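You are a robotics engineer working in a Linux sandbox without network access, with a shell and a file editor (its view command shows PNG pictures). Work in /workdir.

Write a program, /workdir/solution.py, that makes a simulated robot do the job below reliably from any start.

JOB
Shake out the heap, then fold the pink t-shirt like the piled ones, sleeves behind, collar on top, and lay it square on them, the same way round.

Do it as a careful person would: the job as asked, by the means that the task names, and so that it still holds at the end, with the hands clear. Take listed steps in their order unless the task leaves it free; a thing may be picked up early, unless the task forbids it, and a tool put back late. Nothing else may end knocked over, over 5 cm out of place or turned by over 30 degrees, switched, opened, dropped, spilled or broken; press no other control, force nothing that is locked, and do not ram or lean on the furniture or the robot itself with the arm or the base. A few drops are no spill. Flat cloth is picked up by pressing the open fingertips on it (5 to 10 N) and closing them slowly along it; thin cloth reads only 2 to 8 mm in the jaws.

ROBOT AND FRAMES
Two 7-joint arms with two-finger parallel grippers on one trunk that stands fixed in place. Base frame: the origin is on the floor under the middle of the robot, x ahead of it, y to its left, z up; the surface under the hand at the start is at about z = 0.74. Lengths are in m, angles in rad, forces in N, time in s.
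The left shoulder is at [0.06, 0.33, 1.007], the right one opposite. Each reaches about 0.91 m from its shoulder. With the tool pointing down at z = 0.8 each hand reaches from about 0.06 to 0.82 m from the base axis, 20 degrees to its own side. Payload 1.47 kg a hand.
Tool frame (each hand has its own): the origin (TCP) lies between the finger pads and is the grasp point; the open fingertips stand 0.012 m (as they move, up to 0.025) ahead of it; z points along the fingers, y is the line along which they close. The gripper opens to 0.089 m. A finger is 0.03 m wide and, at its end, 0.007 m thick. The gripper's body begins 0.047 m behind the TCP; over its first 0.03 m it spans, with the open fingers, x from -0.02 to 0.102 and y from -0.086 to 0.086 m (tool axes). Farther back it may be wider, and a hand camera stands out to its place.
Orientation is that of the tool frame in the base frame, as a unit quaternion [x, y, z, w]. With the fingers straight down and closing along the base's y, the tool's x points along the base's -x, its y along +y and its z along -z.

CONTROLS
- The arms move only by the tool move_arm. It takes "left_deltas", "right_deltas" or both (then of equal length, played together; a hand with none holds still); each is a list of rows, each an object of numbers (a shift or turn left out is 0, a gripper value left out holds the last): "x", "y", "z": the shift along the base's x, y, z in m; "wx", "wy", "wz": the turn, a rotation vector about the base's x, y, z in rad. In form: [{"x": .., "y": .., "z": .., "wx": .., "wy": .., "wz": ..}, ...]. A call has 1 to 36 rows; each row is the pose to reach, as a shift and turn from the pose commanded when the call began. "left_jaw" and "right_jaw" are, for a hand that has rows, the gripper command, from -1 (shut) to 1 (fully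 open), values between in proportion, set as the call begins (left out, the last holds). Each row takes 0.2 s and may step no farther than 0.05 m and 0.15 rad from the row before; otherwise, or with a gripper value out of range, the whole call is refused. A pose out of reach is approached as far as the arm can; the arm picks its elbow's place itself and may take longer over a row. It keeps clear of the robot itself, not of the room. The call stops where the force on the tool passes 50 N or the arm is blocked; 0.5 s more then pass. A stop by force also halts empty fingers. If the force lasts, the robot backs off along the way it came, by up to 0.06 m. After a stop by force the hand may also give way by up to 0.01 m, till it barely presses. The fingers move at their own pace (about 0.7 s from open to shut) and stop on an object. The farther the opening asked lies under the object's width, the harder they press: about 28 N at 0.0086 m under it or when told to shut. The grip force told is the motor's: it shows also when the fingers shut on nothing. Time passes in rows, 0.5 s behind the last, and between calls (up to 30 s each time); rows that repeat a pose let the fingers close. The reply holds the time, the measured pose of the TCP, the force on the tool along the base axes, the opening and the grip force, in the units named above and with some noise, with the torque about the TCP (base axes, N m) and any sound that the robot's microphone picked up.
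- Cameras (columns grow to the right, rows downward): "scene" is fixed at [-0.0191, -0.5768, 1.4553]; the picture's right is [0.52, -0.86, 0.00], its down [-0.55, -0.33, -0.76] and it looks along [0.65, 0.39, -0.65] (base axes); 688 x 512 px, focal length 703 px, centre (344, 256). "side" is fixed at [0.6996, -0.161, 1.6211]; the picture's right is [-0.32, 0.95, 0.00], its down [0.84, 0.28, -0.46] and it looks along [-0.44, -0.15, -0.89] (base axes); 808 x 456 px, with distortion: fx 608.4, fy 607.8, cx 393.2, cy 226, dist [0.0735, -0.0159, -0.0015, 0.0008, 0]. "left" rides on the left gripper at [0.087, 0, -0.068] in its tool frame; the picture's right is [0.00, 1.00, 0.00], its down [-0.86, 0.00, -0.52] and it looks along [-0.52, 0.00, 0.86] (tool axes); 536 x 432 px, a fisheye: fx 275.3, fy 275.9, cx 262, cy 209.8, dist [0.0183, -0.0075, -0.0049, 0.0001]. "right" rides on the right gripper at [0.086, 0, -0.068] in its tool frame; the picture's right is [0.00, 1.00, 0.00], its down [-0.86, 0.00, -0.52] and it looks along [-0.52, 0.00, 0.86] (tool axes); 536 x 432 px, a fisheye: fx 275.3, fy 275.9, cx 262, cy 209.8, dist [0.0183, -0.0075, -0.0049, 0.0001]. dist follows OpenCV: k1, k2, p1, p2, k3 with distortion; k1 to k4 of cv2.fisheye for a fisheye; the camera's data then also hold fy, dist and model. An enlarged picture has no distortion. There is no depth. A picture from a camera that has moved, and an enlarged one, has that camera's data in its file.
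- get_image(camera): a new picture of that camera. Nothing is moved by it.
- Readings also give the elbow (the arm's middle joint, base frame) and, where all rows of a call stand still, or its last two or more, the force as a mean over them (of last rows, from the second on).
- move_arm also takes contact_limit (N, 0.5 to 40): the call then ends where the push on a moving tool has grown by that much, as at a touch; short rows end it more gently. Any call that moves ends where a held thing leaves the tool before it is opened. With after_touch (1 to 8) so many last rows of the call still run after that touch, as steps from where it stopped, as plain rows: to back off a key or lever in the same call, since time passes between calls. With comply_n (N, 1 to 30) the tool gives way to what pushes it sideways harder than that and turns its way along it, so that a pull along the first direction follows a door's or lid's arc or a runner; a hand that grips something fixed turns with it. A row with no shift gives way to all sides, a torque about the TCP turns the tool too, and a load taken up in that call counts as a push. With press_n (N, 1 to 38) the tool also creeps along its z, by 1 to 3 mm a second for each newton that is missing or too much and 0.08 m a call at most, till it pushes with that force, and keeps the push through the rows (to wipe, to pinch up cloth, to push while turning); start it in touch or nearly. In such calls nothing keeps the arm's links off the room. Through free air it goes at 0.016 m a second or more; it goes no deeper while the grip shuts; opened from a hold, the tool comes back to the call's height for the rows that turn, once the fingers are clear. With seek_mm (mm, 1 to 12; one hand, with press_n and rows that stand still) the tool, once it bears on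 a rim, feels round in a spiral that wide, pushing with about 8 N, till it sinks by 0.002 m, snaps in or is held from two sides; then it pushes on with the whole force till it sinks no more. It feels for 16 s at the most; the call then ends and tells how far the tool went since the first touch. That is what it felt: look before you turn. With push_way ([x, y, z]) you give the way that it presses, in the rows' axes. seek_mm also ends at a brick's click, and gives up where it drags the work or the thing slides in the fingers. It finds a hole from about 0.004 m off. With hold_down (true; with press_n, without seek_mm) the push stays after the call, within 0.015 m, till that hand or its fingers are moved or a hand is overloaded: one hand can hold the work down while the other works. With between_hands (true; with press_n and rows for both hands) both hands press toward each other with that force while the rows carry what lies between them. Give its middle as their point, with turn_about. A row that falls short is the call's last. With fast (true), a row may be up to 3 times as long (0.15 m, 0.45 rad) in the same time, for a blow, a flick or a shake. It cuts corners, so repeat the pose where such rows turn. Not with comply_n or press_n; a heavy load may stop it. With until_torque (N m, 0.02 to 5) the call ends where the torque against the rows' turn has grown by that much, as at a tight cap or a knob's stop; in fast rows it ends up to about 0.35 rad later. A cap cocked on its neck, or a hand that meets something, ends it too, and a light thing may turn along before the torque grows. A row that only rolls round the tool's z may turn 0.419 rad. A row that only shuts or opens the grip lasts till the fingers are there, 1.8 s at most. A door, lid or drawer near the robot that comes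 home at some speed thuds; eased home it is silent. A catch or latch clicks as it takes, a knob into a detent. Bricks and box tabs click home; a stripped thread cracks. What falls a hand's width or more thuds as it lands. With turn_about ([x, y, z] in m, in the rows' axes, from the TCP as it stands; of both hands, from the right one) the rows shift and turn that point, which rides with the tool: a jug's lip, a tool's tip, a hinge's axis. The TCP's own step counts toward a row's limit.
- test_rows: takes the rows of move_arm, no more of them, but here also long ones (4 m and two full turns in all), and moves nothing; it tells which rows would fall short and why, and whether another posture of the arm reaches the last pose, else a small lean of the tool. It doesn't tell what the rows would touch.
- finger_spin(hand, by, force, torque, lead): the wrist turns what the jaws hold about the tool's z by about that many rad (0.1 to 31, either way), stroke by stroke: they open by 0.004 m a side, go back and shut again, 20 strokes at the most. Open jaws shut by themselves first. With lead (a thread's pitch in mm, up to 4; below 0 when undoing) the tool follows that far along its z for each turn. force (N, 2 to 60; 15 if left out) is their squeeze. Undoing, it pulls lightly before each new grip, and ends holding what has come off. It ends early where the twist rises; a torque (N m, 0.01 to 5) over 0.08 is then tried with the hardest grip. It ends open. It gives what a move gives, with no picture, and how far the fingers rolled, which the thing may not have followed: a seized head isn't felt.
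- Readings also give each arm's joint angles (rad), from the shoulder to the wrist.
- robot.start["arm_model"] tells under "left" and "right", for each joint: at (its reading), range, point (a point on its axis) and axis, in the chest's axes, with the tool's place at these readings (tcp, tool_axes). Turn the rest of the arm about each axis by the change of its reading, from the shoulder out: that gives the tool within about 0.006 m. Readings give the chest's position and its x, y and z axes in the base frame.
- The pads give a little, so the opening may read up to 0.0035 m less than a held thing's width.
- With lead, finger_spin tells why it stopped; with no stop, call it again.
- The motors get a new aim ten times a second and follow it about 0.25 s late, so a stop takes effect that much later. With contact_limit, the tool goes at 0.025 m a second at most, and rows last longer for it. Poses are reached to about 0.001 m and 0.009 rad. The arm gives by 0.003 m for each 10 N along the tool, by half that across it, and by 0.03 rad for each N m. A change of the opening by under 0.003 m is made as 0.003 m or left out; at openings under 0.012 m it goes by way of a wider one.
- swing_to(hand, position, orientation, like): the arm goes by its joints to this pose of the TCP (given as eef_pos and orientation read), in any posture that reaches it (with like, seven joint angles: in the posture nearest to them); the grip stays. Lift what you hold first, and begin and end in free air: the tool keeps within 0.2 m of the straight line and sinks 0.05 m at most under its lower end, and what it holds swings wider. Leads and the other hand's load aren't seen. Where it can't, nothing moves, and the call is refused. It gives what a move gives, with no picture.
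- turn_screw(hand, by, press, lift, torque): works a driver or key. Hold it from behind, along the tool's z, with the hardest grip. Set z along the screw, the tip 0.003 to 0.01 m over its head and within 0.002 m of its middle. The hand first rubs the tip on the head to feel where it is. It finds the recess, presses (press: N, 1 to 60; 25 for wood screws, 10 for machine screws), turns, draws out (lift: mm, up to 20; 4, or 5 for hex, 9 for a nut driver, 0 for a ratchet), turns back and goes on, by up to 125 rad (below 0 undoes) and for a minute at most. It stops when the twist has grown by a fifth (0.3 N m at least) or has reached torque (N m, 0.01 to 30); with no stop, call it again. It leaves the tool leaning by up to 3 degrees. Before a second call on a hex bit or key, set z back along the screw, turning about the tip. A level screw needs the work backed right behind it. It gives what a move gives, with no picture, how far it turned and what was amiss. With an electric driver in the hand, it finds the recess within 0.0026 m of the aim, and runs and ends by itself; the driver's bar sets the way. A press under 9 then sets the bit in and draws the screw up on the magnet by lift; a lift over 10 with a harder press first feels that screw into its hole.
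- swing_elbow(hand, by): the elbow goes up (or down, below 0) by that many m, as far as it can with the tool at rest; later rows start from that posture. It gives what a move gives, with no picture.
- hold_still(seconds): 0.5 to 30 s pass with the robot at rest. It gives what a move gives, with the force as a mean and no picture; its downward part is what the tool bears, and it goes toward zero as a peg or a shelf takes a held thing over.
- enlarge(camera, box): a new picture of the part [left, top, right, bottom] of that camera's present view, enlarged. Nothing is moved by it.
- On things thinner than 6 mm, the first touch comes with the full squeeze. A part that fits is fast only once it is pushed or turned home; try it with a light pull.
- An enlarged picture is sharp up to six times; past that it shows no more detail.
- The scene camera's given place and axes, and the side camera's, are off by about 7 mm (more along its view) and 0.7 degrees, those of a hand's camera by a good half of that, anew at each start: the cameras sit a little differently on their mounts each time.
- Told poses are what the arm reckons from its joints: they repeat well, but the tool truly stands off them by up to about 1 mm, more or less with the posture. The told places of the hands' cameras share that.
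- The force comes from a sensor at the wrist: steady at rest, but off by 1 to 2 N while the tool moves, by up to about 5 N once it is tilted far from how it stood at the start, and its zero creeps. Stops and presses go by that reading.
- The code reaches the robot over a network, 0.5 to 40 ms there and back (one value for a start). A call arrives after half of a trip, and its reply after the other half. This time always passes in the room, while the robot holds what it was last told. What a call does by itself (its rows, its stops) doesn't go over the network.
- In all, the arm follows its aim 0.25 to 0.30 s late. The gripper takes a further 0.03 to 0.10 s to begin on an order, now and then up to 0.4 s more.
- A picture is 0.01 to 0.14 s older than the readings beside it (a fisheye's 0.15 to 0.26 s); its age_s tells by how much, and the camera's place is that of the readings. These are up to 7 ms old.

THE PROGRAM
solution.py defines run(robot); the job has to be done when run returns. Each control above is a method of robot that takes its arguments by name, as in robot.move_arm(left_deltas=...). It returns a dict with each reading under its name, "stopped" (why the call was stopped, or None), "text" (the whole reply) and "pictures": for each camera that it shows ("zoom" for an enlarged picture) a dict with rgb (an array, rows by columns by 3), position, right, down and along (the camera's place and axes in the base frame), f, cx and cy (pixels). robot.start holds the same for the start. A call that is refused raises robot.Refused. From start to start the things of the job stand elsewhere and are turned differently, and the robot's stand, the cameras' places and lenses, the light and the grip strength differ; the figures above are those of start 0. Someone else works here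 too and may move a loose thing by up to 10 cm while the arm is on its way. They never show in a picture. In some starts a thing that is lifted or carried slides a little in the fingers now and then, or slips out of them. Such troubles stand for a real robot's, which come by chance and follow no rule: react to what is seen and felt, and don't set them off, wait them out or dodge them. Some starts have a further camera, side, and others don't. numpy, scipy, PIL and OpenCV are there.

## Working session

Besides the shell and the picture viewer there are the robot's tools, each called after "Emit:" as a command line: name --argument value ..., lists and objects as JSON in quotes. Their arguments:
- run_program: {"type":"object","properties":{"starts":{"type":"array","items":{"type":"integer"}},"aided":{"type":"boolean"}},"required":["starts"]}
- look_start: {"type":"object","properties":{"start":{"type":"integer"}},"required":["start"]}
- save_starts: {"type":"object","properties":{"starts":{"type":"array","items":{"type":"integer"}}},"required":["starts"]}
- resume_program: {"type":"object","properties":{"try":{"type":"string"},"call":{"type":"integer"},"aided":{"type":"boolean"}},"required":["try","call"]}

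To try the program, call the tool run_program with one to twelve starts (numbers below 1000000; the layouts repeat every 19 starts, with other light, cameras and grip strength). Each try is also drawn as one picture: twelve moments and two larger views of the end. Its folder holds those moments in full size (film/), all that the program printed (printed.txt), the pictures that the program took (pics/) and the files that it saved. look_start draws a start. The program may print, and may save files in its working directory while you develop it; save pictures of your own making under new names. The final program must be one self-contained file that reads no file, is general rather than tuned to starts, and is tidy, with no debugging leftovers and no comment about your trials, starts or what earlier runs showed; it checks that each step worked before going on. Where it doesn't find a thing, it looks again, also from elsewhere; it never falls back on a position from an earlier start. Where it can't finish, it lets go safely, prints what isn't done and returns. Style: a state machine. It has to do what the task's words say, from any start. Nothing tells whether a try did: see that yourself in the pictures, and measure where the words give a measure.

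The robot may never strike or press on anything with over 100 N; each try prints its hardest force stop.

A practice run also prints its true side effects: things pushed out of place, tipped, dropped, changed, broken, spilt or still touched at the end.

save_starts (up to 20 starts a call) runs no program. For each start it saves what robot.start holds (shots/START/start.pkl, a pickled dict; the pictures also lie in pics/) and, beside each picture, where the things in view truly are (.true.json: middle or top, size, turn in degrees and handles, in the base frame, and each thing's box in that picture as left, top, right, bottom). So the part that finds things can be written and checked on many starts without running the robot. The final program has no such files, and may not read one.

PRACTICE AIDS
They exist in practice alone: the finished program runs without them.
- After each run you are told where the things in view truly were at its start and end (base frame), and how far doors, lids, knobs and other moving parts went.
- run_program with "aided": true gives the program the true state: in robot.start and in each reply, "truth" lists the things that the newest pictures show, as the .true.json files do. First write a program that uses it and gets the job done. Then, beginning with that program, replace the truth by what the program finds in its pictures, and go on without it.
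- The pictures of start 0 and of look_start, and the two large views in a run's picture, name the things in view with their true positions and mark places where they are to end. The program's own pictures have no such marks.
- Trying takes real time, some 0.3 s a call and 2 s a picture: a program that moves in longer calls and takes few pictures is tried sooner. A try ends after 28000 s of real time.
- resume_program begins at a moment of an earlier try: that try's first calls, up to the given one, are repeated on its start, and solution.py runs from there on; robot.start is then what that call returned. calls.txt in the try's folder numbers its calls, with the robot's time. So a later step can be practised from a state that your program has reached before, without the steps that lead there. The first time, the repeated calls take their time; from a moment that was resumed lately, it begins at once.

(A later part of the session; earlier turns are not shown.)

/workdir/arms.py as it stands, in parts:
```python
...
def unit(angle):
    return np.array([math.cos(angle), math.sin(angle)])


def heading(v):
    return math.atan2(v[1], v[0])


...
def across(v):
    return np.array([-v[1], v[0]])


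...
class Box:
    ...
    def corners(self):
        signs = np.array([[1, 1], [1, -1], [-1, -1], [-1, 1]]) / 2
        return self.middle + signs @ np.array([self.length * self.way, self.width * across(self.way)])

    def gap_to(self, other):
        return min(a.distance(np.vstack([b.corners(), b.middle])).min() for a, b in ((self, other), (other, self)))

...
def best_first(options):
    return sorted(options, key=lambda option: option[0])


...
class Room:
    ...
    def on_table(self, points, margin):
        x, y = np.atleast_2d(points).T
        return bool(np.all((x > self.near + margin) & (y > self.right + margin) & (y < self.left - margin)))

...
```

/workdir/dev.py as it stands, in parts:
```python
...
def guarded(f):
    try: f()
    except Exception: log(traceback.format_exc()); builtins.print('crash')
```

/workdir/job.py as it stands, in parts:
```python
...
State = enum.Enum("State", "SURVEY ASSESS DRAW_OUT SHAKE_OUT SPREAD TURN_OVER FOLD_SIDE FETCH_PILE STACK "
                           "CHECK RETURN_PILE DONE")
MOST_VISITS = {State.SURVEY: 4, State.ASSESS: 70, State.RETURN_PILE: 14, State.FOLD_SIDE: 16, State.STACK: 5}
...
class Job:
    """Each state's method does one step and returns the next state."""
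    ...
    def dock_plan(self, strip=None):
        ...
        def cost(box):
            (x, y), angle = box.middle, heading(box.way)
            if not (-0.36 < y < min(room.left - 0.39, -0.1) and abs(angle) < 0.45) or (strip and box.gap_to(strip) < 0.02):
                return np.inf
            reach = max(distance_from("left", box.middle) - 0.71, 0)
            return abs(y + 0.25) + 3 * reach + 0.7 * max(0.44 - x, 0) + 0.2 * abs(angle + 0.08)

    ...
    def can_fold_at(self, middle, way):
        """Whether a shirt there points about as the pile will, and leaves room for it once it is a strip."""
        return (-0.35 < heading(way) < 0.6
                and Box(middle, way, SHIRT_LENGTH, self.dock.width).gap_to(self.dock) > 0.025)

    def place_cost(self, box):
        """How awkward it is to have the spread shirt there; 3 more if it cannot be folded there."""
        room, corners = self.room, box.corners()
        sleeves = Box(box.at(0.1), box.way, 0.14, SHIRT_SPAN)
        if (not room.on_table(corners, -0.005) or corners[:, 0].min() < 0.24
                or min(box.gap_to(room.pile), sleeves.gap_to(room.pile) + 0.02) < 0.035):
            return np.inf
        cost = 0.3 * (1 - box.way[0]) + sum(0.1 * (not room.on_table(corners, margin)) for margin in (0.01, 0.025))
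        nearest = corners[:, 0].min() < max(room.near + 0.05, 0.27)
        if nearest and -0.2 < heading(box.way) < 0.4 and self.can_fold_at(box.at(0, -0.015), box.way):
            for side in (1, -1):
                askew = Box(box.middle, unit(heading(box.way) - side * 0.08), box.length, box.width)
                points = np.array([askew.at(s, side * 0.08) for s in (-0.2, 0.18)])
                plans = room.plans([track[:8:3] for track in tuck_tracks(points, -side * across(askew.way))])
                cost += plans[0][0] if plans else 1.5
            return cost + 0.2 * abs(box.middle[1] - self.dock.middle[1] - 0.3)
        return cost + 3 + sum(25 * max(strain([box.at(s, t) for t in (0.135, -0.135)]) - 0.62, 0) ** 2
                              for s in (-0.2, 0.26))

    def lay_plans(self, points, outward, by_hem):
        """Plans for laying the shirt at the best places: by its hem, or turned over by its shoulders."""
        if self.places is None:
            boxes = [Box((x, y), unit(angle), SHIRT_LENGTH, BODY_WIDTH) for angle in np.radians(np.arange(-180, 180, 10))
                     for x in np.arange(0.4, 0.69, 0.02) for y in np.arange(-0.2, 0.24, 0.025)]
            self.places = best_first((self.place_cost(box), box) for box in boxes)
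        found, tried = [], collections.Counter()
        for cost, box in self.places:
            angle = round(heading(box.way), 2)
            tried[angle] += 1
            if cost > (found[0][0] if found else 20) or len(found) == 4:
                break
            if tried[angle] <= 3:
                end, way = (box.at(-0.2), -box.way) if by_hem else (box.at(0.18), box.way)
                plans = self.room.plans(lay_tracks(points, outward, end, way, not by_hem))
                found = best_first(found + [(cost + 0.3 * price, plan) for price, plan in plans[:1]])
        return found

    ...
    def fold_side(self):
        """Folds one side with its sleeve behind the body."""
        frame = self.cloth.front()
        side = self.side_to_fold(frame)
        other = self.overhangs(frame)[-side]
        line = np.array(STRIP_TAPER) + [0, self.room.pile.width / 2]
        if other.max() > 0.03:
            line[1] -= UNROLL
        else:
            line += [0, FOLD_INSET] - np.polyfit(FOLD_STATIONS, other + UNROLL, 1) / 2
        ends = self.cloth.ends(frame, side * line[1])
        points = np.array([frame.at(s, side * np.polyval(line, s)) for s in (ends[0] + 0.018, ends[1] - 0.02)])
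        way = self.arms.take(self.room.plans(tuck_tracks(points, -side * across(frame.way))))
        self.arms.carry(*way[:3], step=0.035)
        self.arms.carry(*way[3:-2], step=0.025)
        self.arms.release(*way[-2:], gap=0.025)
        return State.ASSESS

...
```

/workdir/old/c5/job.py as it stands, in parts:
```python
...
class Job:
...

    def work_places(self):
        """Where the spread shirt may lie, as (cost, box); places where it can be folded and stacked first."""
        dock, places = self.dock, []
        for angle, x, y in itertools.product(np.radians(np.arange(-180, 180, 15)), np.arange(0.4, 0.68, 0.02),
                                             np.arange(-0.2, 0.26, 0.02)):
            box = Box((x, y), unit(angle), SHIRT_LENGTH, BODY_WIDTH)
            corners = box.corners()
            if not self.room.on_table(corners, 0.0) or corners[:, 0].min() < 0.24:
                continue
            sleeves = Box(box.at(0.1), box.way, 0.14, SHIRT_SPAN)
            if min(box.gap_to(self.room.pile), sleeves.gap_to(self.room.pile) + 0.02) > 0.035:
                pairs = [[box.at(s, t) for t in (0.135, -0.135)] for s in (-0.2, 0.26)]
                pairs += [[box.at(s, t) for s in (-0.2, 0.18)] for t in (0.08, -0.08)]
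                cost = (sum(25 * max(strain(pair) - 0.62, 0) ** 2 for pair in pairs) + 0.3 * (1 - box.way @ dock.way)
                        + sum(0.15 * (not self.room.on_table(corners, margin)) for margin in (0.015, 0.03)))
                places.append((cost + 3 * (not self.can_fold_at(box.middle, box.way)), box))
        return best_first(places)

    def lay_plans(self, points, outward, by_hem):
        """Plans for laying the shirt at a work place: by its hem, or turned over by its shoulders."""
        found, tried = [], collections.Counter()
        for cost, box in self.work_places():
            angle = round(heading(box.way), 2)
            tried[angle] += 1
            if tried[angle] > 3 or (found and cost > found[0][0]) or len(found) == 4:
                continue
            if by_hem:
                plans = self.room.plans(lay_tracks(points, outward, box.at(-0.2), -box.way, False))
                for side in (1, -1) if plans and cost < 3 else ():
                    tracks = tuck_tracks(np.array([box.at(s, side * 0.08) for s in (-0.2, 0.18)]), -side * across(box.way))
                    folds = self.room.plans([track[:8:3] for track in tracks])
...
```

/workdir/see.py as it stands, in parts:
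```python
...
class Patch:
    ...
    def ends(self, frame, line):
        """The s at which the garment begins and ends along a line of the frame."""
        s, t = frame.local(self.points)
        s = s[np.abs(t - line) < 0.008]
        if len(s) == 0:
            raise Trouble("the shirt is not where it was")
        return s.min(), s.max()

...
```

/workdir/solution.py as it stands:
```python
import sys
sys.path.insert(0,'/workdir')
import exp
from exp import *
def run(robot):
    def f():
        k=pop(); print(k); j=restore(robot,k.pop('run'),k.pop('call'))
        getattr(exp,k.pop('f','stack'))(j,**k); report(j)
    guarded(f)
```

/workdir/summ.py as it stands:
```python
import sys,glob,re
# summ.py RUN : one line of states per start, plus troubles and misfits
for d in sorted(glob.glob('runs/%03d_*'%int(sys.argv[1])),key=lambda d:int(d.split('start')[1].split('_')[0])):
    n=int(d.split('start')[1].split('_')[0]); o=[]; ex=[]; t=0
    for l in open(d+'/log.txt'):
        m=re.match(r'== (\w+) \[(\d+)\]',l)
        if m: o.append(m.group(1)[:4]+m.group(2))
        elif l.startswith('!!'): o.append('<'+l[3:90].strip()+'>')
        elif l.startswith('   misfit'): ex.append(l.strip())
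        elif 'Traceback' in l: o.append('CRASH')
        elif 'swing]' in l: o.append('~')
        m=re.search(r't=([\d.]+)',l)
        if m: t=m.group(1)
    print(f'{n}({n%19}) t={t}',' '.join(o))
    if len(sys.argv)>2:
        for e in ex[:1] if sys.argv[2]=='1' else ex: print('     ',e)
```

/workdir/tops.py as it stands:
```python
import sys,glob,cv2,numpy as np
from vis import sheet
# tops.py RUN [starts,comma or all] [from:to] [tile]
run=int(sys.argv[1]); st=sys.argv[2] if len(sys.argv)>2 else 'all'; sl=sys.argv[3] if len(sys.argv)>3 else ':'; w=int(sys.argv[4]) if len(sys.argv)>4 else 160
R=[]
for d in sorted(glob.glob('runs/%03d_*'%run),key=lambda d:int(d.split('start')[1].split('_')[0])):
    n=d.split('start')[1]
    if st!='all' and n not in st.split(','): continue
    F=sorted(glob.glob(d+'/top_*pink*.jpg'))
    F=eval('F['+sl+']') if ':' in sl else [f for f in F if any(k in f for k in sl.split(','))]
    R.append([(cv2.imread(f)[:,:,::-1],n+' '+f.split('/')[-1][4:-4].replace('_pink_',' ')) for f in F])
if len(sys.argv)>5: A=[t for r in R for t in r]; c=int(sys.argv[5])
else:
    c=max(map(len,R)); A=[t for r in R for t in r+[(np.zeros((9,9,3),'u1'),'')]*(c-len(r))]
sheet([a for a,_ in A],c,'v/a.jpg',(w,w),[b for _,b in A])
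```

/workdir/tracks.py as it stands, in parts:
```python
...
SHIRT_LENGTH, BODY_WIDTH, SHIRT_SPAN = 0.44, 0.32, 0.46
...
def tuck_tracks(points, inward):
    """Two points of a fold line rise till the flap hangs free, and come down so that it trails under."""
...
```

```bash
cd /workdir && python - <<'E'
s=open('job.py').read()
def sub(a,b,new):
    global s
    i=s.index(a); j=s.index(b,i); s=s[:i]+new+s[j:]
def rep(a,b):
    global s
    assert a in s,a
    s=s.replace(a,b)
rep("min(room.left - 0.39, -0.1)","min(room.left - 0.43, -0.1)")
rep('box.middle) - 0.71, 0)','box.middle) - 0.755, 0)')
sub('    def place_cost','        found, tried = [], coll','''    def work_places(self):
        """Where the spread shirt may lie, as (cost, box); places where it can be folded first."""
        room, places = self.room, []
        for angle, y, spare in itertools.product(np.radians(np.arange(-180, 180, 10)), np.arange(-0.2, 0.24, 0.02),
                                                 (0.003, 0.025)):
            way = unit(angle)
            x = max(room.near + spare, 0.25) + SHIRT_LENGTH / 2 * abs(way[0]) + 0.14 * way[1] ** 2 + 0.08 * abs(way[1])
            box = Box((x, y), way, SHIRT_LENGTH, BODY_WIDTH)
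            sleeves = Box(box.at(0.1), way, 0.14, SHIRT_SPAN)
            if (room.on_table(box.corners(), -0.02) and box.corners()[:, 1].max() < room.left
                    and min(box.gap_to(room.pile), sleeves.gap_to(room.pile) + 0.02) > 0.035):
                cost = 0.3 * (1 - way[0]) + 0.15 * (spare < 0.01) + 0.2 * abs(y - self.dock.middle[1] - 0.3)
                foldable = -0.2 < angle < 0.4 and self.can_fold_at(box.at(0, -0.015), way)
                places.append((cost + (self.folding_cost(box) if foldable else 3.5), box))
        return best_first(places)

    def folding_cost(self, box):
        """How awkward the side folds are for the arms if the shirt lands there a little askew."""
        cost = 0
        for side in (1, -1):
            askew = Box(box.middle, unit(heading(box.way) - side * 0.06), box.length, box.width)
            points = np.array([askew.at(s, side * 0.08) for s in (-0.2, 0.18)])
            plans = self.room.plans([track[:8:3] for track in tuck_tracks(points, -side * across(askew.way))])
            cost += plans[0][0] if plans else 1.5
        return cost

    def lay_plans(self, points, outward, by_hem):
        """Plans for laying the shirt at the best places: by its hem, or turned over by its shoulders."""
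        self.places = self.places or self.work_places()
''')
rep("if cost > (found[0][0] if found else 20) or len(found) == 4:","if found and cost > found[0][0] + 0.1 or len(found) == 4:")
rep('''        ends = self.cloth.ends(frame, side * line[1])
        points = np.array([frame.at(s, side * np.polyval(line, s)) for s in (ends[0] + 0.018, ends[1] - 0.02)])
''','''        first, last = self.cloth.ends(frame, side * line[1])
        first += max(self.room.near - frame.at(first, side * line[1])[0], 0)
        points = np.array([frame.at(s, side * np.polyval(line, s)) for s in (first + 0.018, last - 0.02)])
''')
open('job.py','w').write(s)
E
time python t2.py
```

```text
0 (0.44,-0.63,1) dock (0.45,-0.25,-3) 0.04 lean 0.0 t1 place (0.50,0.06,10) [0.18, 0.18] t19 folds [0.02, 0.08] stack 0.43 back 0.000
1 (0.40,-0.80,-31) dock (0.53,-0.26,5) 0.06 lean 0.0 t0 place (0.47,-0.00,0) [0.15, 0.16] t5 folds [0.03, 0.03] stack 0.51 back 0.000
2 (0.35,-0.23,9) dock (0.35,-0.33,-7) 0.09 lean 0.0 t1 place (0.48,0.10,10) [0.19, 0.2] t23 folds [0.03, 0.03] stack 0.56 back 0.000
3 (0.34,-0.56,10) dock (0.33,-0.25,-6) 0.16 lean 0.0 t0 place (0.47,-0.00,0) [0.15, 0.16] t35 folds [0.03, 0.03] stack 0.63 back 0.000
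4 (0.61,-0.31,1) dock (0.61,-0.19,-3) 0.15 lean 0.0 t0 place (0.57,0.10,10) [0.7, 0.7] t22 folds [0.09, 0.25] stack 0.38 back 0.000
5 (0.46,-0.33,-9) dock (0.46,-0.33,-9) 0.11 lean 9.0 t0 place (0.50,0.08,10) [0.2, 0.2] t36 folds [0.02, 0.06] stack 0.44
6 (0.44,-0.24,-6) dock (0.44,-0.24,-6) 0.04 lean 9.0 t0 place (0.48,0.10,10) [0.17, 0.18] t19 folds [0.03, 0.03] stack 0.42
7 (0.46,-0.20,-4) dock (0.46,-0.20,-4) 0.03 lean 9.0 t0 place (0.55,0.14,10) [0.41, 0.45] t12 folds [0.1, 0.1] stack 0.39
8 (0.68,-0.34,10) dock (0.67,-0.13,-2) 0.22 lean 0.0 t0 place (0.61,0.12,0) [2.01] t8 folds [0.88, 0.59] stack 0.44 back 0.000
9 (0.56,-0.26,13) dock (0.56,-0.26,13) 0.07 lean 9.0 t0 place (0.54,0.10,10) [0.31, 0.31] t21 folds [0.04, 0.11] stack 0.56
10 (0.45,-0.70,1) dock (0.46,-0.25,-3) 0.04 lean 0.0 t0 place (0.51,0.06,0) [0.5, 0.5] t9 folds [0.1, 0.05] stack 0.47 back 0.000
11 (0.56,-0.75,23) dock (0.48,-0.26,-5) 0.06 lean 0.3 t0 place (0.55,0.04,10) [0.45, 0.46] t17 folds [0.03, 0.3] stack 0.38 back 0.000
12 (0.48,-0.70,30) dock (0.39,-0.26,-6) 0.07 lean 0.0 t0 place (0.51,0.06,10) [0.21, 0.23] t19 folds [0.02, 0.1] stack 0.47 back 0.000
13 (0.46,-0.64,5) dock (0.45,-0.25,-3) 0.04 lean 0.0 t0 place (0.51,0.08,10) [0.2, 0.21] t19 folds [0.02, 0.08] stack 0.43 back 0.000
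14 (0.47,-0.23,-20) dock (0.47,-0.23,-20) 0.08 lean 9.0 t0 place (0.51,0.12,10) [0.2, 0.24] t18 folds [0.05, 0.05] stack 0.33
15 (0.55,-0.71,21) dock (0.47,-0.25,-3) 0.04 lean 0.2 t0 place (0.55,0.06,10) [0.41, 0.44] t19 folds [0.03, 0.25] stack 0.39 back 0.000
16 (0.50,-0.74,-8) dock (0.55,-0.24,-4) 0.10 lean 0.0 t0 place (0.53,0.06,0) [0.45, 0.46] t12 folds [0.15, 0.07] stack 0.43 back 0.000
17 (0.50,-0.64,-11) dock (0.55,-0.24,-3) 0.09 lean 0.0 t0 place (0.54,0.08,10) [0.33, 0.35] t24 folds [0.04, 0.15] stack 0.39 back 0.000
18 (0.61,-0.35,-21) dock (0.49,-0.30,-21) 0.18 lean 0.0 t0 place (0.57,0.10,10) [0.67, 0.67] t33 folds [0.07, 0.23] stack 0.36 back 0.000
real	3m32.354s
user	6m6.696s
sys	0m41.983s
```

```bash
cd /workdir && cat > build.py <<'E'
import re
out=[]
head='''"""Shakes out a heaped pink t-shirt, folds it like the piled ones and lays it on the pile.

The shirt is drawn out, shaken between both hands and spread face up. Both sides are folded behind it, and the
strip is folded across as it is laid on the pile. A pile beyond the reach of the left hand is slid nearer for
that, and back afterwards. After each step the right hand's camera looks, and the next step is picked from that.
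"""
import collections
import copy
import enum
'''
for f in ('arms','see','tracks','job'):
    s=open(f+'.py').read()
    s=re.sub(r'^(from (arms|see|tracks) import \*|import (copy|collections|enum))\n','',s,flags=re.M)
    out.append(s.strip('\n'))
open('final.py','w').write(head+'\n\n\n'.join(out)+'\n')
E
cat > drv.py <<'E'
import sys
sys.path.insert(0,'/workdir')
from dev import *
def run(robot):
    Job.troubles=4; job.MOST_VISITS[State.DRAW_OUT]=4; job.MOST_VISITS[State.STACK]=1
    guarded(Job(robot).run)
E
python build.py && python -c "import final" && cp drv.py solution.py && python -m pyflakes final.py 2>/dev/null
```

```text
(no output)
```

Emit:
run_program --starts '[114,115,116,117,118,122,124,125,126,130,131,132]' --aided true

```text
start 114: the program ran to its end; ended at 373 s after 204 calls; force stops 0; side effects: none; picture: runs/044_start114/film.png
truly, at the start (base frame, m): pink t-shirt middle [0.555, -0.416, 0.766], its own corners (two of the hem, then the upper outer ends) [[0.572, -0.425, 0.741], [0.543, -0.364, 0.741], [0.525, -0.326, 0.745], [0.614, -0.496, 0.741]], the middle of its top edge [0.565, -0.302, 0.741], 23% lying open; folded teal t-shirt middle [0.441, -0.633, 0.771], turned -89.0 degrees; folded purple t-shirt middle [0.448, -0.632, 0.75], turned -90.0 degrees
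truly, at the end (base frame, m): pink t-shirt middle [0.431, -0.636, 0.797], its own corners (two of the hem, then the upper outer ends) [[0.517, -0.584, 0.787], [0.525, -0.666, 0.786], [0.454, -0.619, 0.794], [0.486, -0.662, 0.802]], the middle of its top edge [0.54, -0.653, 0.783], 26% lying open; folded teal t-shirt middle [0.445, -0.619, 0.771], turned -92.0 degrees; folded purple t-shirt middle [0.451, -0.625, 0.75], turned -93.0 degrees

start 115: the program ran to its end; ended at 286 s after 158 calls; force stops 0; side effects: none; picture: runs/044_start115/film.png
truly, at the start (base frame, m): pink t-shirt middle [0.473, -0.442, 0.766], its own corners (two of the hem, then the upper outer ends) [[0.491, -0.448, 0.741], [0.454, -0.392, 0.741], [0.431, -0.357, 0.745], [0.542, -0.512, 0.741]], the middle of its top edge [0.467, -0.327, 0.741], 24% lying open; folded teal t-shirt middle [0.402, -0.798, 0.771], turned -121.0 degrees; folded purple t-shirt middle [0.406, -0.796, 0.75], turned -122.0 degrees
truly, at the end (base frame, m): pink t-shirt middle [0.391, -0.798, 0.794], its own corners (two of the hem, then the upper outer ends) [[0.489, -0.815, 0.791], [0.451, -0.879, 0.789], [0.426, -0.811, 0.789], [0.44, -0.847, 0.804]], the middle of its top edge [0.482, -0.866, 0.783], 28% lying open; folded teal t-shirt middle [0.418, -0.781, 0.771], turned -120.0 degrees; folded purple t-shirt middle [0.419, -0.783, 0.75], turned -121.0 degrees

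start 116: the program ran to its end; ended at 271 s after 157 calls; force stops 0; side effects: none; picture: runs/044_start116/film.png
truly, at the start (base frame, m): pink t-shirt middle [0.481, 0.069, 0.766], its own corners (two of the hem, then the upper outer ends) [[0.5, 0.065, 0.741], [0.459, 0.117, 0.741], [0.432, 0.15, 0.745], [0.556, 0.005, 0.741]], the middle of its top edge [0.466, 0.183, 0.741], 24% lying open; folded teal t-shirt middle [0.349, -0.228, 0.771], turned -81.0 degrees; folded purple t-shirt middle [0.357, -0.22, 0.75], turned -82.0 degrees
truly, at the end (base frame, m): pink t-shirt middle [0.336, -0.232, 0.795], its own corners (two of the hem, then the upper outer ends) [[0.436, -0.16, 0.792], [0.438, -0.261, 0.786], [0.374, -0.203, 0.79], [0.394, -0.235, 0.803]], the middle of its top edge [0.442, -0.237, 0.785], 28% lying open; folded teal t-shirt middle [0.347, -0.24, 0.771], turned -84.0 degrees; folded purple t-shirt middle [0.355, -0.235, 0.75], turned -85.0 degrees

start 117: the program ran to its end; ended at 293 s after 169 calls; force stops 0; side effects: none; picture: runs/044_start117/film.png
truly, at the start (base frame, m): pink t-shirt middle [0.4, -0.232, 0.766], its own corners (two of the hem, then the upper outer ends) [[0.417, -0.239, 0.741], [0.385, -0.181, 0.741], [0.364, -0.144, 0.745], [0.464, -0.308, 0.741]], the middle of its top edge [0.403, -0.117, 0.741], 24% lying open; folded teal t-shirt middle [0.343, -0.56, 0.771], turned -80.0 degrees; folded purple t-shirt middle [0.351, -0.552, 0.75], turned -81.0 degrees
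truly, at the end (base frame, m): pink t-shirt middle [0.339, -0.558, 0.795], its own corners (two of the hem, then the upper outer ends) [[0.422, -0.493, 0.788], [0.449, -0.585, 0.786], [0.378, -0.538, 0.788], [0.404, -0.56, 0.799]], the middle of its top edge [0.446, -0.56, 0.783], 28% lying open; folded teal t-shirt middle [0.349, -0.537, 0.771], turned -83.0 degrees; folded purple t-shirt middle [0.358, -0.534, 0.75], turned -83.0 degrees

start 118: the program ran to its end; ended at 242 s after 137 calls; force stops 0; side effects: none; picture: runs/044_start118/film.png
truly, at the start (base frame, m): pink t-shirt middle [0.593, -0.066, 0.766], its own corners (two of the hem, then the upper outer ends) [[0.607, -0.079, 0.741], [0.598, -0.013, 0.741], [0.592, 0.029, 0.745], [0.625, -0.16, 0.741]], the middle of its top edge [0.638, 0.04, 0.741], 24% lying open; folded teal t-shirt middle [0.61, -0.306, 0.771], turned -89.0 degrees; folded purple t-shirt middle [0.617, -0.305, 0.75], turned -90.0 degrees
truly, at the end (base frame, m): pink t-shirt middle [0.598, -0.296, 0.796], its own corners (two of the hem, then the upper outer ends) [[0.711, -0.235, 0.796], [0.703, -0.327, 0.79], [0.636, -0.293, 0.787], [0.624, -0.314, 0.801]], the middle of its top edge [0.699, -0.3, 0.791], 27% lying open; folded teal t-shirt middle [0.607, -0.292, 0.771], turned -93.0 degrees; folded purple t-shirt middle [0.614, -0.298, 0.75], turned -94.0 degrees

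start 122: the program ran to its end; ended at 288 s after 158 calls; force stops 0; side effects: none; picture: runs/044_start122/film.png
truly, at the start (base frame, m): pink t-shirt middle [0.637, -0.123, 0.766], its own corners (two of the hem, then the upper outer ends) [[0.654, -0.132, 0.741], [0.628, -0.07, 0.741], [0.611, -0.031, 0.745], [0.693, -0.204, 0.741]], the middle of its top edge [0.652, -0.009, 0.741], 24% lying open; folded teal t-shirt middle [0.682, -0.345, 0.771], turned -80.0 degrees
truly, at the end (base frame, m): pink t-shirt middle [0.667, -0.335, 0.801], its own corners (two of the hem, then the upper outer ends) [[0.738, -0.309, 0.793], [0.773, -0.357, 0.79], [0.727, -0.35, 0.803], [0.685, -0.31, 0.809]], the middle of its top edge [0.765, -0.317, 0.786], 24% lying open; folded teal t-shirt middle [0.681, -0.328, 0.771], turned -82.0 degrees; folded purple t-shirt middle [0.69, -0.324, 0.75], turned -83.0 degrees

start 124: the program ran to its end; ended at 290 s after 160 calls; force stops 0; side effects: none; picture: runs/044_start124/film.png
truly, at the start (base frame, m): pink t-shirt middle [0.583, -0.382, 0.766], its own corners (two of the hem, then the upper outer ends) [[0.602, -0.385, 0.741], [0.557, -0.336, 0.741], [0.528, -0.305, 0.745], [0.663, -0.44, 0.741]], the middle of its top edge [0.559, -0.27, 0.741], 24% lying open; folded teal t-shirt middle [0.446, -0.706, 0.771], turned -89.0 degrees; folded purple t-shirt middle [0.454, -0.704, 0.75], turned -90.0 degrees
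truly, at the end (base frame, m): pink t-shirt middle [0.447, -0.727, 0.791], its own corners (two of the hem, then the upper outer ends) [[0.533, -0.672, 0.794], [0.537, -0.784, 0.788], [0.494, -0.72, 0.802], [0.497, -0.714, 0.793]], the middle of its top edge [0.556, -0.746, 0.783], 29% lying open; folded teal t-shirt middle [0.458, -0.694, 0.771], turned -92.0 degrees; folded purple t-shirt middle [0.465, -0.7, 0.75], turned -93.0 degrees

start 125: the program ran to its end; ended at 356 s after 206 calls; force stops 0; side effects: none; picture: runs/044_start125/film.png
truly, at the start (base frame, m): pink t-shirt middle [0.573, -0.449, 0.766], its own corners (two of the hem, then the upper outer ends) [[0.589, -0.458, 0.741], [0.565, -0.396, 0.741], [0.55, -0.357, 0.745], [0.625, -0.532, 0.741]], the middle of its top edge [0.592, -0.335, 0.741], 24% lying open; folded teal t-shirt middle [0.559, -0.751, 0.771], turned -67.0 degrees; folded purple t-shirt middle [0.565, -0.749, 0.75], turned -68.0 degrees
truly, at the end (base frame, m): pink t-shirt middle [0.648, -0.101, 0.748], its own corners (two of the hem, then the upper outer ends) [[0.628, 0.154, 0.742], [0.409, -0.041, 0.743], [0.566, -0.202, 0.775], [0.752, -0.039, 0.757]], the middle of its top edge [0.689, -0.184, 0.75], 71% lying open

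start 126: the program ran to its end; ended at 313 s after 171 calls; force stops 0; side effects: none; picture: runs/044_start126/film.png
truly, at the start (base frame, m): pink t-shirt middle [0.554, -0.45, 0.766], its own corners (two of the hem, then the upper outer ends) [[0.573, -0.449, 0.741], [0.519, -0.41, 0.741], [0.484, -0.386, 0.745], [0.644, -0.49, 0.741]], the middle of its top edge [0.507, -0.345, 0.741], 24% lying open; folded teal t-shirt middle [0.483, -0.7, 0.771], turned -60.0 degrees; folded purple t-shirt middle [0.488, -0.7, 0.75], turned -62.0 degrees
truly, at the end (base frame, m): pink t-shirt middle [0.483, -0.728, 0.797], its own corners (two of the hem, then the upper outer ends) [[0.54, -0.661, 0.793], [0.558, -0.699, 0.789], [0.527, -0.686, 0.786], [0.541, -0.707, 0.813]], the middle of its top edge [0.596, -0.688, 0.783], 27% lying open; folded teal t-shirt middle [0.482, -0.688, 0.771], turned -67.0 degrees; folded purple t-shirt middle [0.49, -0.691, 0.75], turned -67.0 degrees

start 130: the program ran to its end; ended at 313 s after 177 calls; force stops 0; side effects: none; picture: runs/044_start130/film.png
truly, at the start (base frame, m): pink t-shirt middle [0.537, -0.475, 0.766], its own corners (two of the hem, then the upper outer ends) [[0.552, -0.488, 0.741], [0.54, -0.422, 0.741], [0.532, -0.381, 0.745], [0.574, -0.567, 0.741]], the middle of its top edge [0.577, -0.367, 0.741], 24% lying open; folded teal t-shirt middle [0.5, -0.741, 0.771], turned -98.0 degrees; folded purple t-shirt middle [0.507, -0.748, 0.75], turned -99.0 degrees
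truly, at the end (base frame, m): pink t-shirt middle [0.491, -0.74, 0.795], its own corners (two of the hem, then the upper outer ends) [[0.605, -0.702, 0.789], [0.582, -0.781, 0.786], [0.539, -0.724, 0.787], [0.546, -0.757, 0.8]], the middle of its top edge [0.59, -0.766, 0.784], 28% lying open; folded teal t-shirt middle [0.503, -0.723, 0.771], turned -102.0 degrees; folded purple t-shirt middle [0.509, -0.733, 0.75], turned -103.0 degrees

start 131: the program ran to its end; ended at 360 s after 204 calls; force stops 0; side effects: none; picture: runs/044_start131/film.png
truly, at the start (base frame, m): pink t-shirt middle [0.544, -0.332, 0.766], its own corners (two of the hem, then the upper outer ends) [[0.56, -0.34, 0.741], [0.533, -0.279, 0.741], [0.515, -0.241, 0.745], [0.601, -0.412, 0.741]], the middle of its top edge [0.556, -0.217, 0.741], 24% lying open; folded teal t-shirt middle [0.499, -0.637, 0.771], turned -101.0 degrees; folded purple t-shirt middle [0.505, -0.643, 0.75], turned -102.0 degrees
truly, at the end (base frame, m): pink t-shirt middle [0.484, -0.641, 0.795], its own corners (two of the hem, then the upper outer ends) [[0.578, -0.614, 0.786], [0.557, -0.727, 0.787], [0.527, -0.639, 0.791], [0.527, -0.671, 0.794]], the middle of its top edge [0.585, -0.678, 0.783], 28% lying open; folded teal t-shirt middle [0.5, -0.625, 0.771], turned -105.0 degrees; folded purple t-shirt middle [0.504, -0.634, 0.75], turned -105.0 degrees

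start 132: the program ran to its end; ended at 327 s after 180 calls; force stops 0; side effects: none; picture: runs/044_start132/film.png
truly, at the start (base frame, m): pink t-shirt middle [0.608, 0.035, 0.766], its own corners (two of the hem, then the upper outer ends) [[0.623, 0.023, 0.741], [0.608, 0.088, 0.741], [0.597, 0.129, 0.745], [0.649, -0.055, 0.741]], the middle of its top edge [0.642, 0.145, 0.741], 24% lying open
truly, at the end (base frame, m): pink t-shirt middle [0.602, -0.335, 0.795], its own corners (two of the hem, then the upper outer ends) [[0.704, -0.331, 0.791], [0.681, -0.405, 0.792], [0.645, -0.333, 0.798], [0.648, -0.351, 0.794]], the middle of its top edge [0.696, -0.387, 0.789], 28% lying open; folded teal t-shirt middle [0.612, -0.334, 0.771], turned -113.0 degrees; folded purple t-shirt middle [0.615, -0.335, 0.75], turned -113.0 degrees
```

```bash
cd /workdir; python summ.py 44 2 | cut -c1-700
```

```text
114(0) t=373.2 surv0 draw17 shak31 shak47 draw63 shak77 shak93 spre109 ~ ~ fold128 fold141 fetc154 ~ ~ stac169 ~ ~ ~ chec186 ~ ~ retu191 chec201 <The pink t-shirt lies folded on the pile.>
      misfit [-0.003  0.002  0.008 -0.004] (0.443,-0.254,-1,0.218x0.186) w [0.161 0.17  0.18  0.186 0.182] fill 0.88 crease 0.05 [ 0.076  0.061  0.086 -0.022  0.014  0.024  0.047 -0.019]
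      misfit [ 0.017 -0.013 -0.373  0.379] (0.437,-0.637,0,0.217x0.186) w [0.158 0.169 0.178 0.185 0.185] fill 0.86 crease 0.00 [ 0.09  -0.321  0.103 -0.402  0.03  -0.36   0.064 -0.401]
      misfit [-0.002  0.004  0.008 -0.003] (0.438,-0.637,-0,0.219x0.184) w [0.164 0.171 0.181 0.185 0.18 ] fill 0.87 crease 0.08 [ 0.072  0.06   0.084 -0.022  0.011  0.022  0.045 -0.019]
115(1) t=285.7 surv0 draw20 shak34 shak50 spre66 fold83 fold96 fetc109 stac123 ~ ~ ~ ~ chec141 retu144 chec155 <The pink t-shirt lies folded on the pile.>
      misfit [-0.007  0.005  0.007  0.001] (0.516,-0.260,5,0.227x0.197) w [0.17  0.178 0.187 0.196 0.193] fill 0.88 crease 0.09 [ 0.08   0.04   0.081 -0.037  0.025  0.009  0.055 -0.014]
      misfit [-0.148  0.19  -0.496  0.56 ] (0.398,-0.799,-32,0.228x0.196) w [0.144 0.066 0.    0.    0.   ] fill 0.58 crease 0.00 [-0.075 -0.549 -0.118 -0.61  -0.138 -0.541 -0.126 -0.578]
      misfit [-0.007  0.006  0.006  0.   ] (0.398,-0.799,-32,0.228x0.196) w [0.176 0.181 0.187 0.195 0.191] fill 0.90 crease 0.06 [ 0.079  0.038  0.081 -0.037  0.024  0.007  0.055 -0.016]
116(2) t=271.2 surv0 ~ ~ draw19 shak33 shak49 ~ ~ spre67 ~ ~ fold86 fold99 fetc112 stac125 chec139 retu142 ~ ~ chec154 <The pink t-shirt lies folded on the pile.>
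      misfit [-0.004  0.002  0.014  0.007] (0.350,-0.306,-11,0.225x0.212) w [0.174 0.189 0.2   0.207 0.208] fill 0.85 crease 0.13 [ 0.093  0.058  0.084 -0.043  0.027  0.023  0.042 -0.012]
      misfit [-0.009  0.023  0.109 -0.073] (0.347,-0.223,3,0.224x0.211) w [0.181 0.201 0.211 0.204 0.16 ] fill 0.74 crease 0.06 [0.062 0.163 0.078 0.064 0.007 0.112 0.031 0.083]
      misfit [-0.004  0.001  0.014  0.007] (0.348,-0.223,3,0.224x0.211) w [0.176 0.189 0.2   0.207 0.207] fill 0.85 crease 0.13 [ 0.093  0.06   0.084 -0.041  0.026  0.024  0.043 -0.01 ]
117(3) t=293.4 surv0 draw17 shak31 shak47 spre63 ~ ~ ~ fold83 fold96 fetc109 ~ ~ stac124 chec138 <CHECK: stopped in row 1 (right hand): the arm was blocked (arm near the robot's body);> <ASSESS: stopped in row 1 (right hand): the arm was blocked (arm near the robot's body);> <ASSESS: stopped in row 1 (right hand): the arm was blocked (arm near the robot's body);> chec153 retu156 chec166 <Not done: the pink t-shirt lies on the pile, but its collar does not show in the middle>
      misfit [-0.009  0.004  0.01   0.014] (0.317,-0.259,-1,0.222x0.210) w [0.173 0.18  0.195 0.209 0.21 ] fill 0.85 crease 0.09 [ 0.08   0.046  0.091 -0.049  0.03   0.01   0.051 -0.016]
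      misfit [ 0.039 -0.024 -0.271  0.311] (0.344,-0.553,9,0.220x0.209) w [0.022 0.176 0.188 0.203 0.209] fill 0.73 crease 0.00 [ 0.107 -0.233  0.137 -0.324  0.064 -0.28   0.091 -0.301]
      misfit [-0.009  0.003  0.009  0.013] (0.344,-0.553,10,0.221x0.209) w [0.174 0.181 0.194 0.207 0.208] fill 0.86 crease 0.06 [ 0.078  0.045  0.092 -0.05   0.028  0.006  0.051 -0.019]
118(4) t=241.4 surv0 ~ ~ draw19 shak33 spre49 fold66 fold79 fetc92 stac105 ~ ~ chec121 retu124 chec134 <The pink t-shirt lies folded on the pile.>
      misfit [-0.002 -0.001  0.013  0.006] (0.608,-0.184,-0,0.224x0.205) w [0.165 0.178 0.196 0.204 0.204] fill 0.86 crease 0.08 [ 0.102  0.061  0.097 -0.031  0.028  0.001  0.017 -0.021]
      misfit [-0.006  0.002 -0.096  0.113] (0.604,-0.292,-0,0.222x0.204) w [0.166 0.18  0.195 0.202 0.202] fill 0.87 crease 0.02 [ 0.102 -0.048  0.094 -0.14   0.027 -0.106  0.015 -0.127]
      misfit [-0.004 -0.001  0.012  0.006] (0.604,-0.293,-0,0.222x0.204) w [0.165 0.178 0.193 0.202 0.204] fill 0.87 crease 0.09 [ 0.106  0.061  0.098 -0.031  0.031  0.003  0.019 -0.018]
122(8) t=287.7 surv0 ~ ~ draw19 shak33 shak49 spre65 fold82 fold95 fetc108 stac121 chec139 retu142 ~ ~ ~ chec155 <The pink t-shirt lies folded on the pile.>
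      misfit [-0.01   0.007  0.003 -0.006] (0.638,-0.134,10,0.219x0.180) w [0.152 0.164 0.174 0.179 0.175] fill 0.86 crease 0.05 [ 0.062  0.016  0.089 -0.038  0.044 -0.024  0.009  0.022]
      misfit [ 0.001 -0.003 -0.195  0.194] (0.669,-0.333,13,0.219x0.180) w [0.153 0.163 0.174 0.18  0.178] fill 0.86 crease 0.00 [ 0.07  -0.182  0.099 -0.234  0.055 -0.222  0.017 -0.178]
      misfit [-0.01   0.007  0.003 -0.006] (0.669,-0.334,13,0.218x0.181) w [0.154 0.166 0.176 0.179 0.176] fill 0.87 crease 0.05 [ 0.062  0.015  0.088 -0.038  0.044 -0.024  0.009  0.023]
124(10) t=289.6 surv0 draw20 shak34 shak50 spre66 fold83 fold96 fetc109 ~ ~ ~ stac126 chec140 ~ retu144 ~ ~ chec157 <The pink t-shirt lies folded on the pile.>
      misfit [-0.003  0.002  0.012  0.016] (0.451,-0.262,-0,0.224x0.211) w [0.163 0.177 0.196 0.21  0.211] fill 0.85 crease 0.06 [ 0.076  0.053  0.085 -0.056  0.039  0.003  0.043  0.009]
      misfit [-0.003  0.    -0.453  0.47 ] (0.452,-0.721,-0,0.222x0.201) w [0.168 0.179 0.192 0.201 0.2  ] fill 0.88 crease 0.00 [ 0.079 -0.413  0.083 -0.525  0.04  -0.461  0.043 -0.455]
      misfit [-0.003  0.002  0.006  0.012] (0.452,-0.720,-3,0.221x0.202) w [0.168 0.179 0.192 0.201 0.2  ] fill 0.88 crease 0.10 [ 0.079  0.047  0.083 -0.065  0.04  -0.001  0.043  0.005]
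125(11) t=356.0 surv0 draw20 shak34 <SHAKE_OUT: a hand holds no cloth> draw49 shak63 shak79 shak95 ~ ~ ~ draw114 shak128 shak144 spre160 turn177 <TURN_OVER: the arms cannot follow any plan> turn190 <ASSESS: the arms block each other's way> <ASSESS: the arms block each other's way> <STOP assess the arms block each other's way> <The pink t-shirt lies folded on the pile.>
126(12) t=312.6 surv0 draw20 shak34 shak50 spre66 fold83 fold96 fetc109 stac123 ~ ~ ~ ~ chec149 ~ ~ retu154 ~ chec166 ~ ~ <Not done: the pink t-shirt lies on the pile, but its collar does not show in the middle>
      misfit [-0.006  0.005 -0.003  0.013] (0.379,-0.267,-1,0.229x0.199) w [0.158 0.177 0.188 0.197 0.197] fill 0.86 crease 0.22 [ 0.065  0.034  0.063 -0.007  0.043  0.017  0.045 -0.007]
      misfit [ 0.139 -0.109 -0.436  0.487] (0.491,-0.725,26,0.229x0.187) w [0.    0.    0.032 0.15  0.192] fill 0.61 crease 0.00 [ 0.17  -0.396  0.19  -0.433  0.158 -0.422  0.173 -0.442]
      misfit [-0.006  0.006 -0.009  0.009] (0.491,-0.726,26,0.229x0.188) w [0.161 0.173 0.182 0.186 0.181] fill 0.88 crease 0.16 [ 0.064  0.029  0.065 -0.013  0.042  0.012  0.046 -0.013]
130(16) t=313.1 surv0 draw20 shak34 spre50 ~ shak68 ~ spre85 ~ fold103 fold116 fetc129 ~ ~ ~ stac146 chec160 retu163 chec174 <Not done: the pink t-shirt lies on the pile, but it does not fit the pile's edges.>
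      misfit [-0.008  0.002  0.024  0.009] (0.547,-0.243,-0,0.222x0.220) w [0.168 0.183 0.201 0.216 0.216] fill 0.83 crease 0.10 [ 0.094  0.064  0.086 -0.017  0.033  0.031  0.046 -0.   ]
      misfit [-0.041  0.045 -0.487  0.521] (0.496,-0.744,-8,0.223x0.219) w [0.183 0.197 0.213 0.21  0.006] fill 0.80 crease 0.00 [ 0.066 -0.452  0.045 -0.531  0.001 -0.476  0.009 -0.509]
      misfit [-0.008  0.003  0.023  0.008] (0.496,-0.744,-8,0.223x0.218) w [0.171 0.184 0.2   0.214 0.214] fill 0.84 crease 0.12 [ 0.094  0.065  0.084 -0.017  0.033  0.032  0.045  0.001]
131(17) t=359.7 surv0 draw20 shak34 shak50 shak66 draw82 shak96 spre112 fold129 fold142 fetc155 stac169 ~ ~ ~ chec186 ~ ~ retu191 chec201 <The pink t-shirt lies folded on the pile.>
      misfit [-0.001  0.003  0.008  0.011] (0.530,-0.257,3,0.229x0.207) w [0.165 0.174 0.192 0.207 0.198] fill 0.84 crease 0.09 [ 0.076  0.055  0.082 -0.06   0.033  0.017  0.041 -0.013]
      misfit [-0.042  0.056 -0.382  0.411] (0.487,-0.647,-12,0.230x0.204) w [0.18  0.194 0.201 0.182 0.005] fill 0.76 crease 0.00 [ 0.043 -0.36   0.022 -0.473 -0.008 -0.385 -0.008 -0.417]
      misfit [0.001 0.003 0.008 0.008] (0.488,-0.646,-12,0.230x0.203) w [0.166 0.175 0.19  0.203 0.197] fill 0.85 crease 0.09 [ 0.075  0.052  0.083 -0.063  0.032  0.014  0.04  -0.017]
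132(18) t=326.7 surv0 ~ draw18 shak32 draw48 shak62 shak78 spre94 fold111 fold124 fetc137 stac150 chec164 retu167 chec177 <The pink t-shirt lies folded on the pile.>
      misfit [-0.004  0.     0.017  0.002] (0.643,-0.133,-0,0.220x0.204) w [0.163 0.18  0.195 0.204 0.204] fill 0.87 crease 0.12 [ 0.086  0.042  0.092 -0.034  0.031  0.018  0.041  0.002]
      misfit [-0.032  0.052 -0.173  0.219] (0.609,-0.329,-22,0.222x0.206) w [0.189 0.204 0.211 0.145 0.076] fill 0.70 crease 0.00 [ 0.059 -0.19   0.036 -0.264 -0.    -0.192  0.003 -0.21 ]
      misfit [-0.003  0.001  0.018  0.003] (0.609,-0.329,-22,0.222x0.206) w [0.167 0.182 0.196 0.205 0.204] fill 0.86 crease 0.12 [ 0.086  0.042  0.093 -0.035  0.033  0.018  0.042  0.002]
```

```bash
cd /workdir && for n in 114 115 124 126 118; do echo "--- $n"; grep "pile (" runs/044_start$n/log.txt | cut -c1-120; sed -n '/== return_pile/,/== check/p' runs/044_start$n/log.txt | grep -E "^  \[[0-9]+ t=" | sed 's/l\[.*| //' | cut -c1-100 | sed -n 3,6p; done; python tops.py 44 all check 300 6
```

```text
--- 114
LOOK 1 pile (0.436,-0.635,1,0.211x0.175) ([0.441, -0.633, 0.771], 1.0)
LOOK 9 pile (0.436,-0.635,1,0.211x0.175) ([0.441, -0.633, 0.771], 1.0)
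LOOK 13 pile (0.436,-0.635,2,0.211x0.175) ([0.441, -0.633, 0.771], 1.0)
LOOK 14 pile (0.448,-0.258,-4,0.211x0.174) ([0.453, -0.255, 0.771], -5.0)
  [196 t=350.7] r[ 0.456 -0.13   0.73 ] [-0.  -0.1  1.5] F[-0.  0.  2.] g0.0889 E [-0.21  1.26] stop
  [197 t=367.3] r[ 0.435 -0.507  0.732] [ 0.  -0.1  1.6] F[0. 0. 0.] g0.0889 E [-0.33  1.28] 
  [198 t=369.3] r[ 0.437 -0.506  0.862] [ 0.  -0.2  1.6] F[0. 0. 0.] g0.0889 E [-0.36  1.3 ] 
  [200 t=371.5] r[ 0.375 -0.627  1.078] [0.3 0.  0. ] F[ 0. -0. -1.] g0.0889 E [-0.37  1.29] 
--- 115
LOOK 1 pile (0.401,-0.797,-30,0.221x0.181) ([0.402, -0.798, 0.771], -31.0)
LOOK 6 pile (0.400,-0.795,-31,0.220x0.182) ([0.402, -0.798, 0.771], -31.0)
LOOK 10 pile (0.400,-0.798,-30,0.222x0.181) ([0.402, -0.798, 0.771], -31.0)
LOOK 11 pile (0.522,-0.262,4,0.220x0.182) ([0.525, -0.262, 0.771], 4.0)
  [149 t=256.4] r[ 0.512 -0.129  0.73 ] [ 0.  -0.1  1.6] F[-0.  0.  2.] g0.0888 E [-0.19  1.24] stop
  [150 t=268.8] r[ 0.527 -0.423  0.731] [-0.  -0.1  1.4] F[1. 1. 0.] g0.0888 E [-0.27  1.25] 
  [151 t=281.0] r[ 0.47  -0.682  0.732] [-0.1 -0.1  1.1] F[0. 0. 0.] g0.0888 E [-0.37  1.21] 
  [152 t=282.2] r[ 0.471 -0.682  0.863] [-0.1 -0.1  1.1] F[ 0.  0. -0.] g0.0888 E [-0.35  1.26] 
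--- 124
LOOK 1 pile (0.443,-0.703,2,0.214x0.176) ([0.446, -0.706, 0.771], 1.0)
LOOK 6 pile (0.444,-0.703,1,0.213x0.177) ([0.446, -0.706, 0.771], 1.0)
LOOK 10 pile (0.444,-0.702,1,0.214x0.177) ([0.446, -0.706, 0.771], 1.0)
LOOK 11 pile (0.454,-0.259,-0,0.214x0.176) ([0.456, -0.263, 0.771], -1.0)
  [151 t=264.2] r[ 0.453 -0.131  0.73 ] [ 0.  -0.1  1.6] F[0. 0. 1.] g0.0888 E [-0.25  1.26] stopped
  [152 t=274.6] r[ 0.454 -0.376  0.733] [ 0.  -0.2  1.6] F[-1.  1.  1.] g0.0888 E [-0.32  1.28] 
  [153 t=284.4] r[ 0.454 -0.583  0.732] [-0.  -0.1  1.6] F[-0.  0. -0.] g0.0888 E [-0.38  1.26] 
  [154 t=285.6] r[ 0.453 -0.582  0.863] [-0.  -0.1  1.6] F[-1.  0. -0.] g0.0888 E [-0.36  1.3 ] 
--- 126
LOOK 1 pile (0.483,-0.705,31,0.220x0.182) ([0.483, -0.7, 0.771], 30.0)
LOOK 6 pile (0.483,-0.704,31,0.220x0.182) ([0.483, -0.7, 0.771], 30.0)
LOOK 10 pile (0.483,-0.704,31,0.221x0.182) ([0.483, -0.7, 0.771], 30.0)
LOOK 11 pile (0.386,-0.258,-2,0.221x0.181) ([0.386, -0.254, 0.771], -4.0)
  [159 t=282.1] r[ 0.392 -0.126  0.73 ] [-0.  -0.1  1.5] F[ 1. -0. -0.] g0.0888 E [-0.26  1.28] stop
  [160 t=292.7] r[ 0.382 -0.376  0.732] [ 0.  -0.1  1.8] F[0. 1. 0.] g0.0888 E [-0.34  1.3 ] 
  [161 t=303.1] r[ 0.425 -0.592  0.732] [ 0.1 -0.1  2. ] F[ 1.  0. -0.] g0.0888 E [-0.38  1.27] 
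  [162 t=304.2] r[ 0.425 -0.592  0.863] [ 0.1 -0.1  2. ] F[ 1. -0. -1.] g0.0888 E [-0.36  1.3 ] 
--- 118
LOOK 1 pile (0.609,-0.302,2,0.217x0.179) ([0.61, -0.306, 0.771], 1.0)
LOOK 5 pile (0.609,-0.302,2,0.216x0.179) ([0.61, -0.306, 0.771], 1.0)
LOOK 9 pile (0.610,-0.300,1,0.217x0.180) ([0.61, -0.306, 0.771], 1.0)
LOOK 10 pile (0.609,-0.187,-0,0.216x0.178) ([0.609, -0.191, 0.771], -1.0)
  [129 t=229.8] r[ 0.609 -0.057  0.729] [ 0.  -0.2  1.6] F[0. 0. 1.] g0.0889 E [-0.23  1.17] stopped
  [130 t=236.3] r[ 0.608 -0.179  0.732] [-0.  -0.2  1.6] F[ 0. -0. -0.] g0.0889 E [-0.28  1.21] 
  [131 t=237.4] r[ 0.609 -0.179  0.862] [-0.  -0.2  1.6] F[ 0.  0. -1.] g0.0889 E [-0.29  1.25] 
  [133 t=239.9] r[ 0.549 -0.303  1.079] [ 0.3 -0.   0. ] F[ 1.  0. -0.] g0.0889 E [-0.33  1.3 ] 
```

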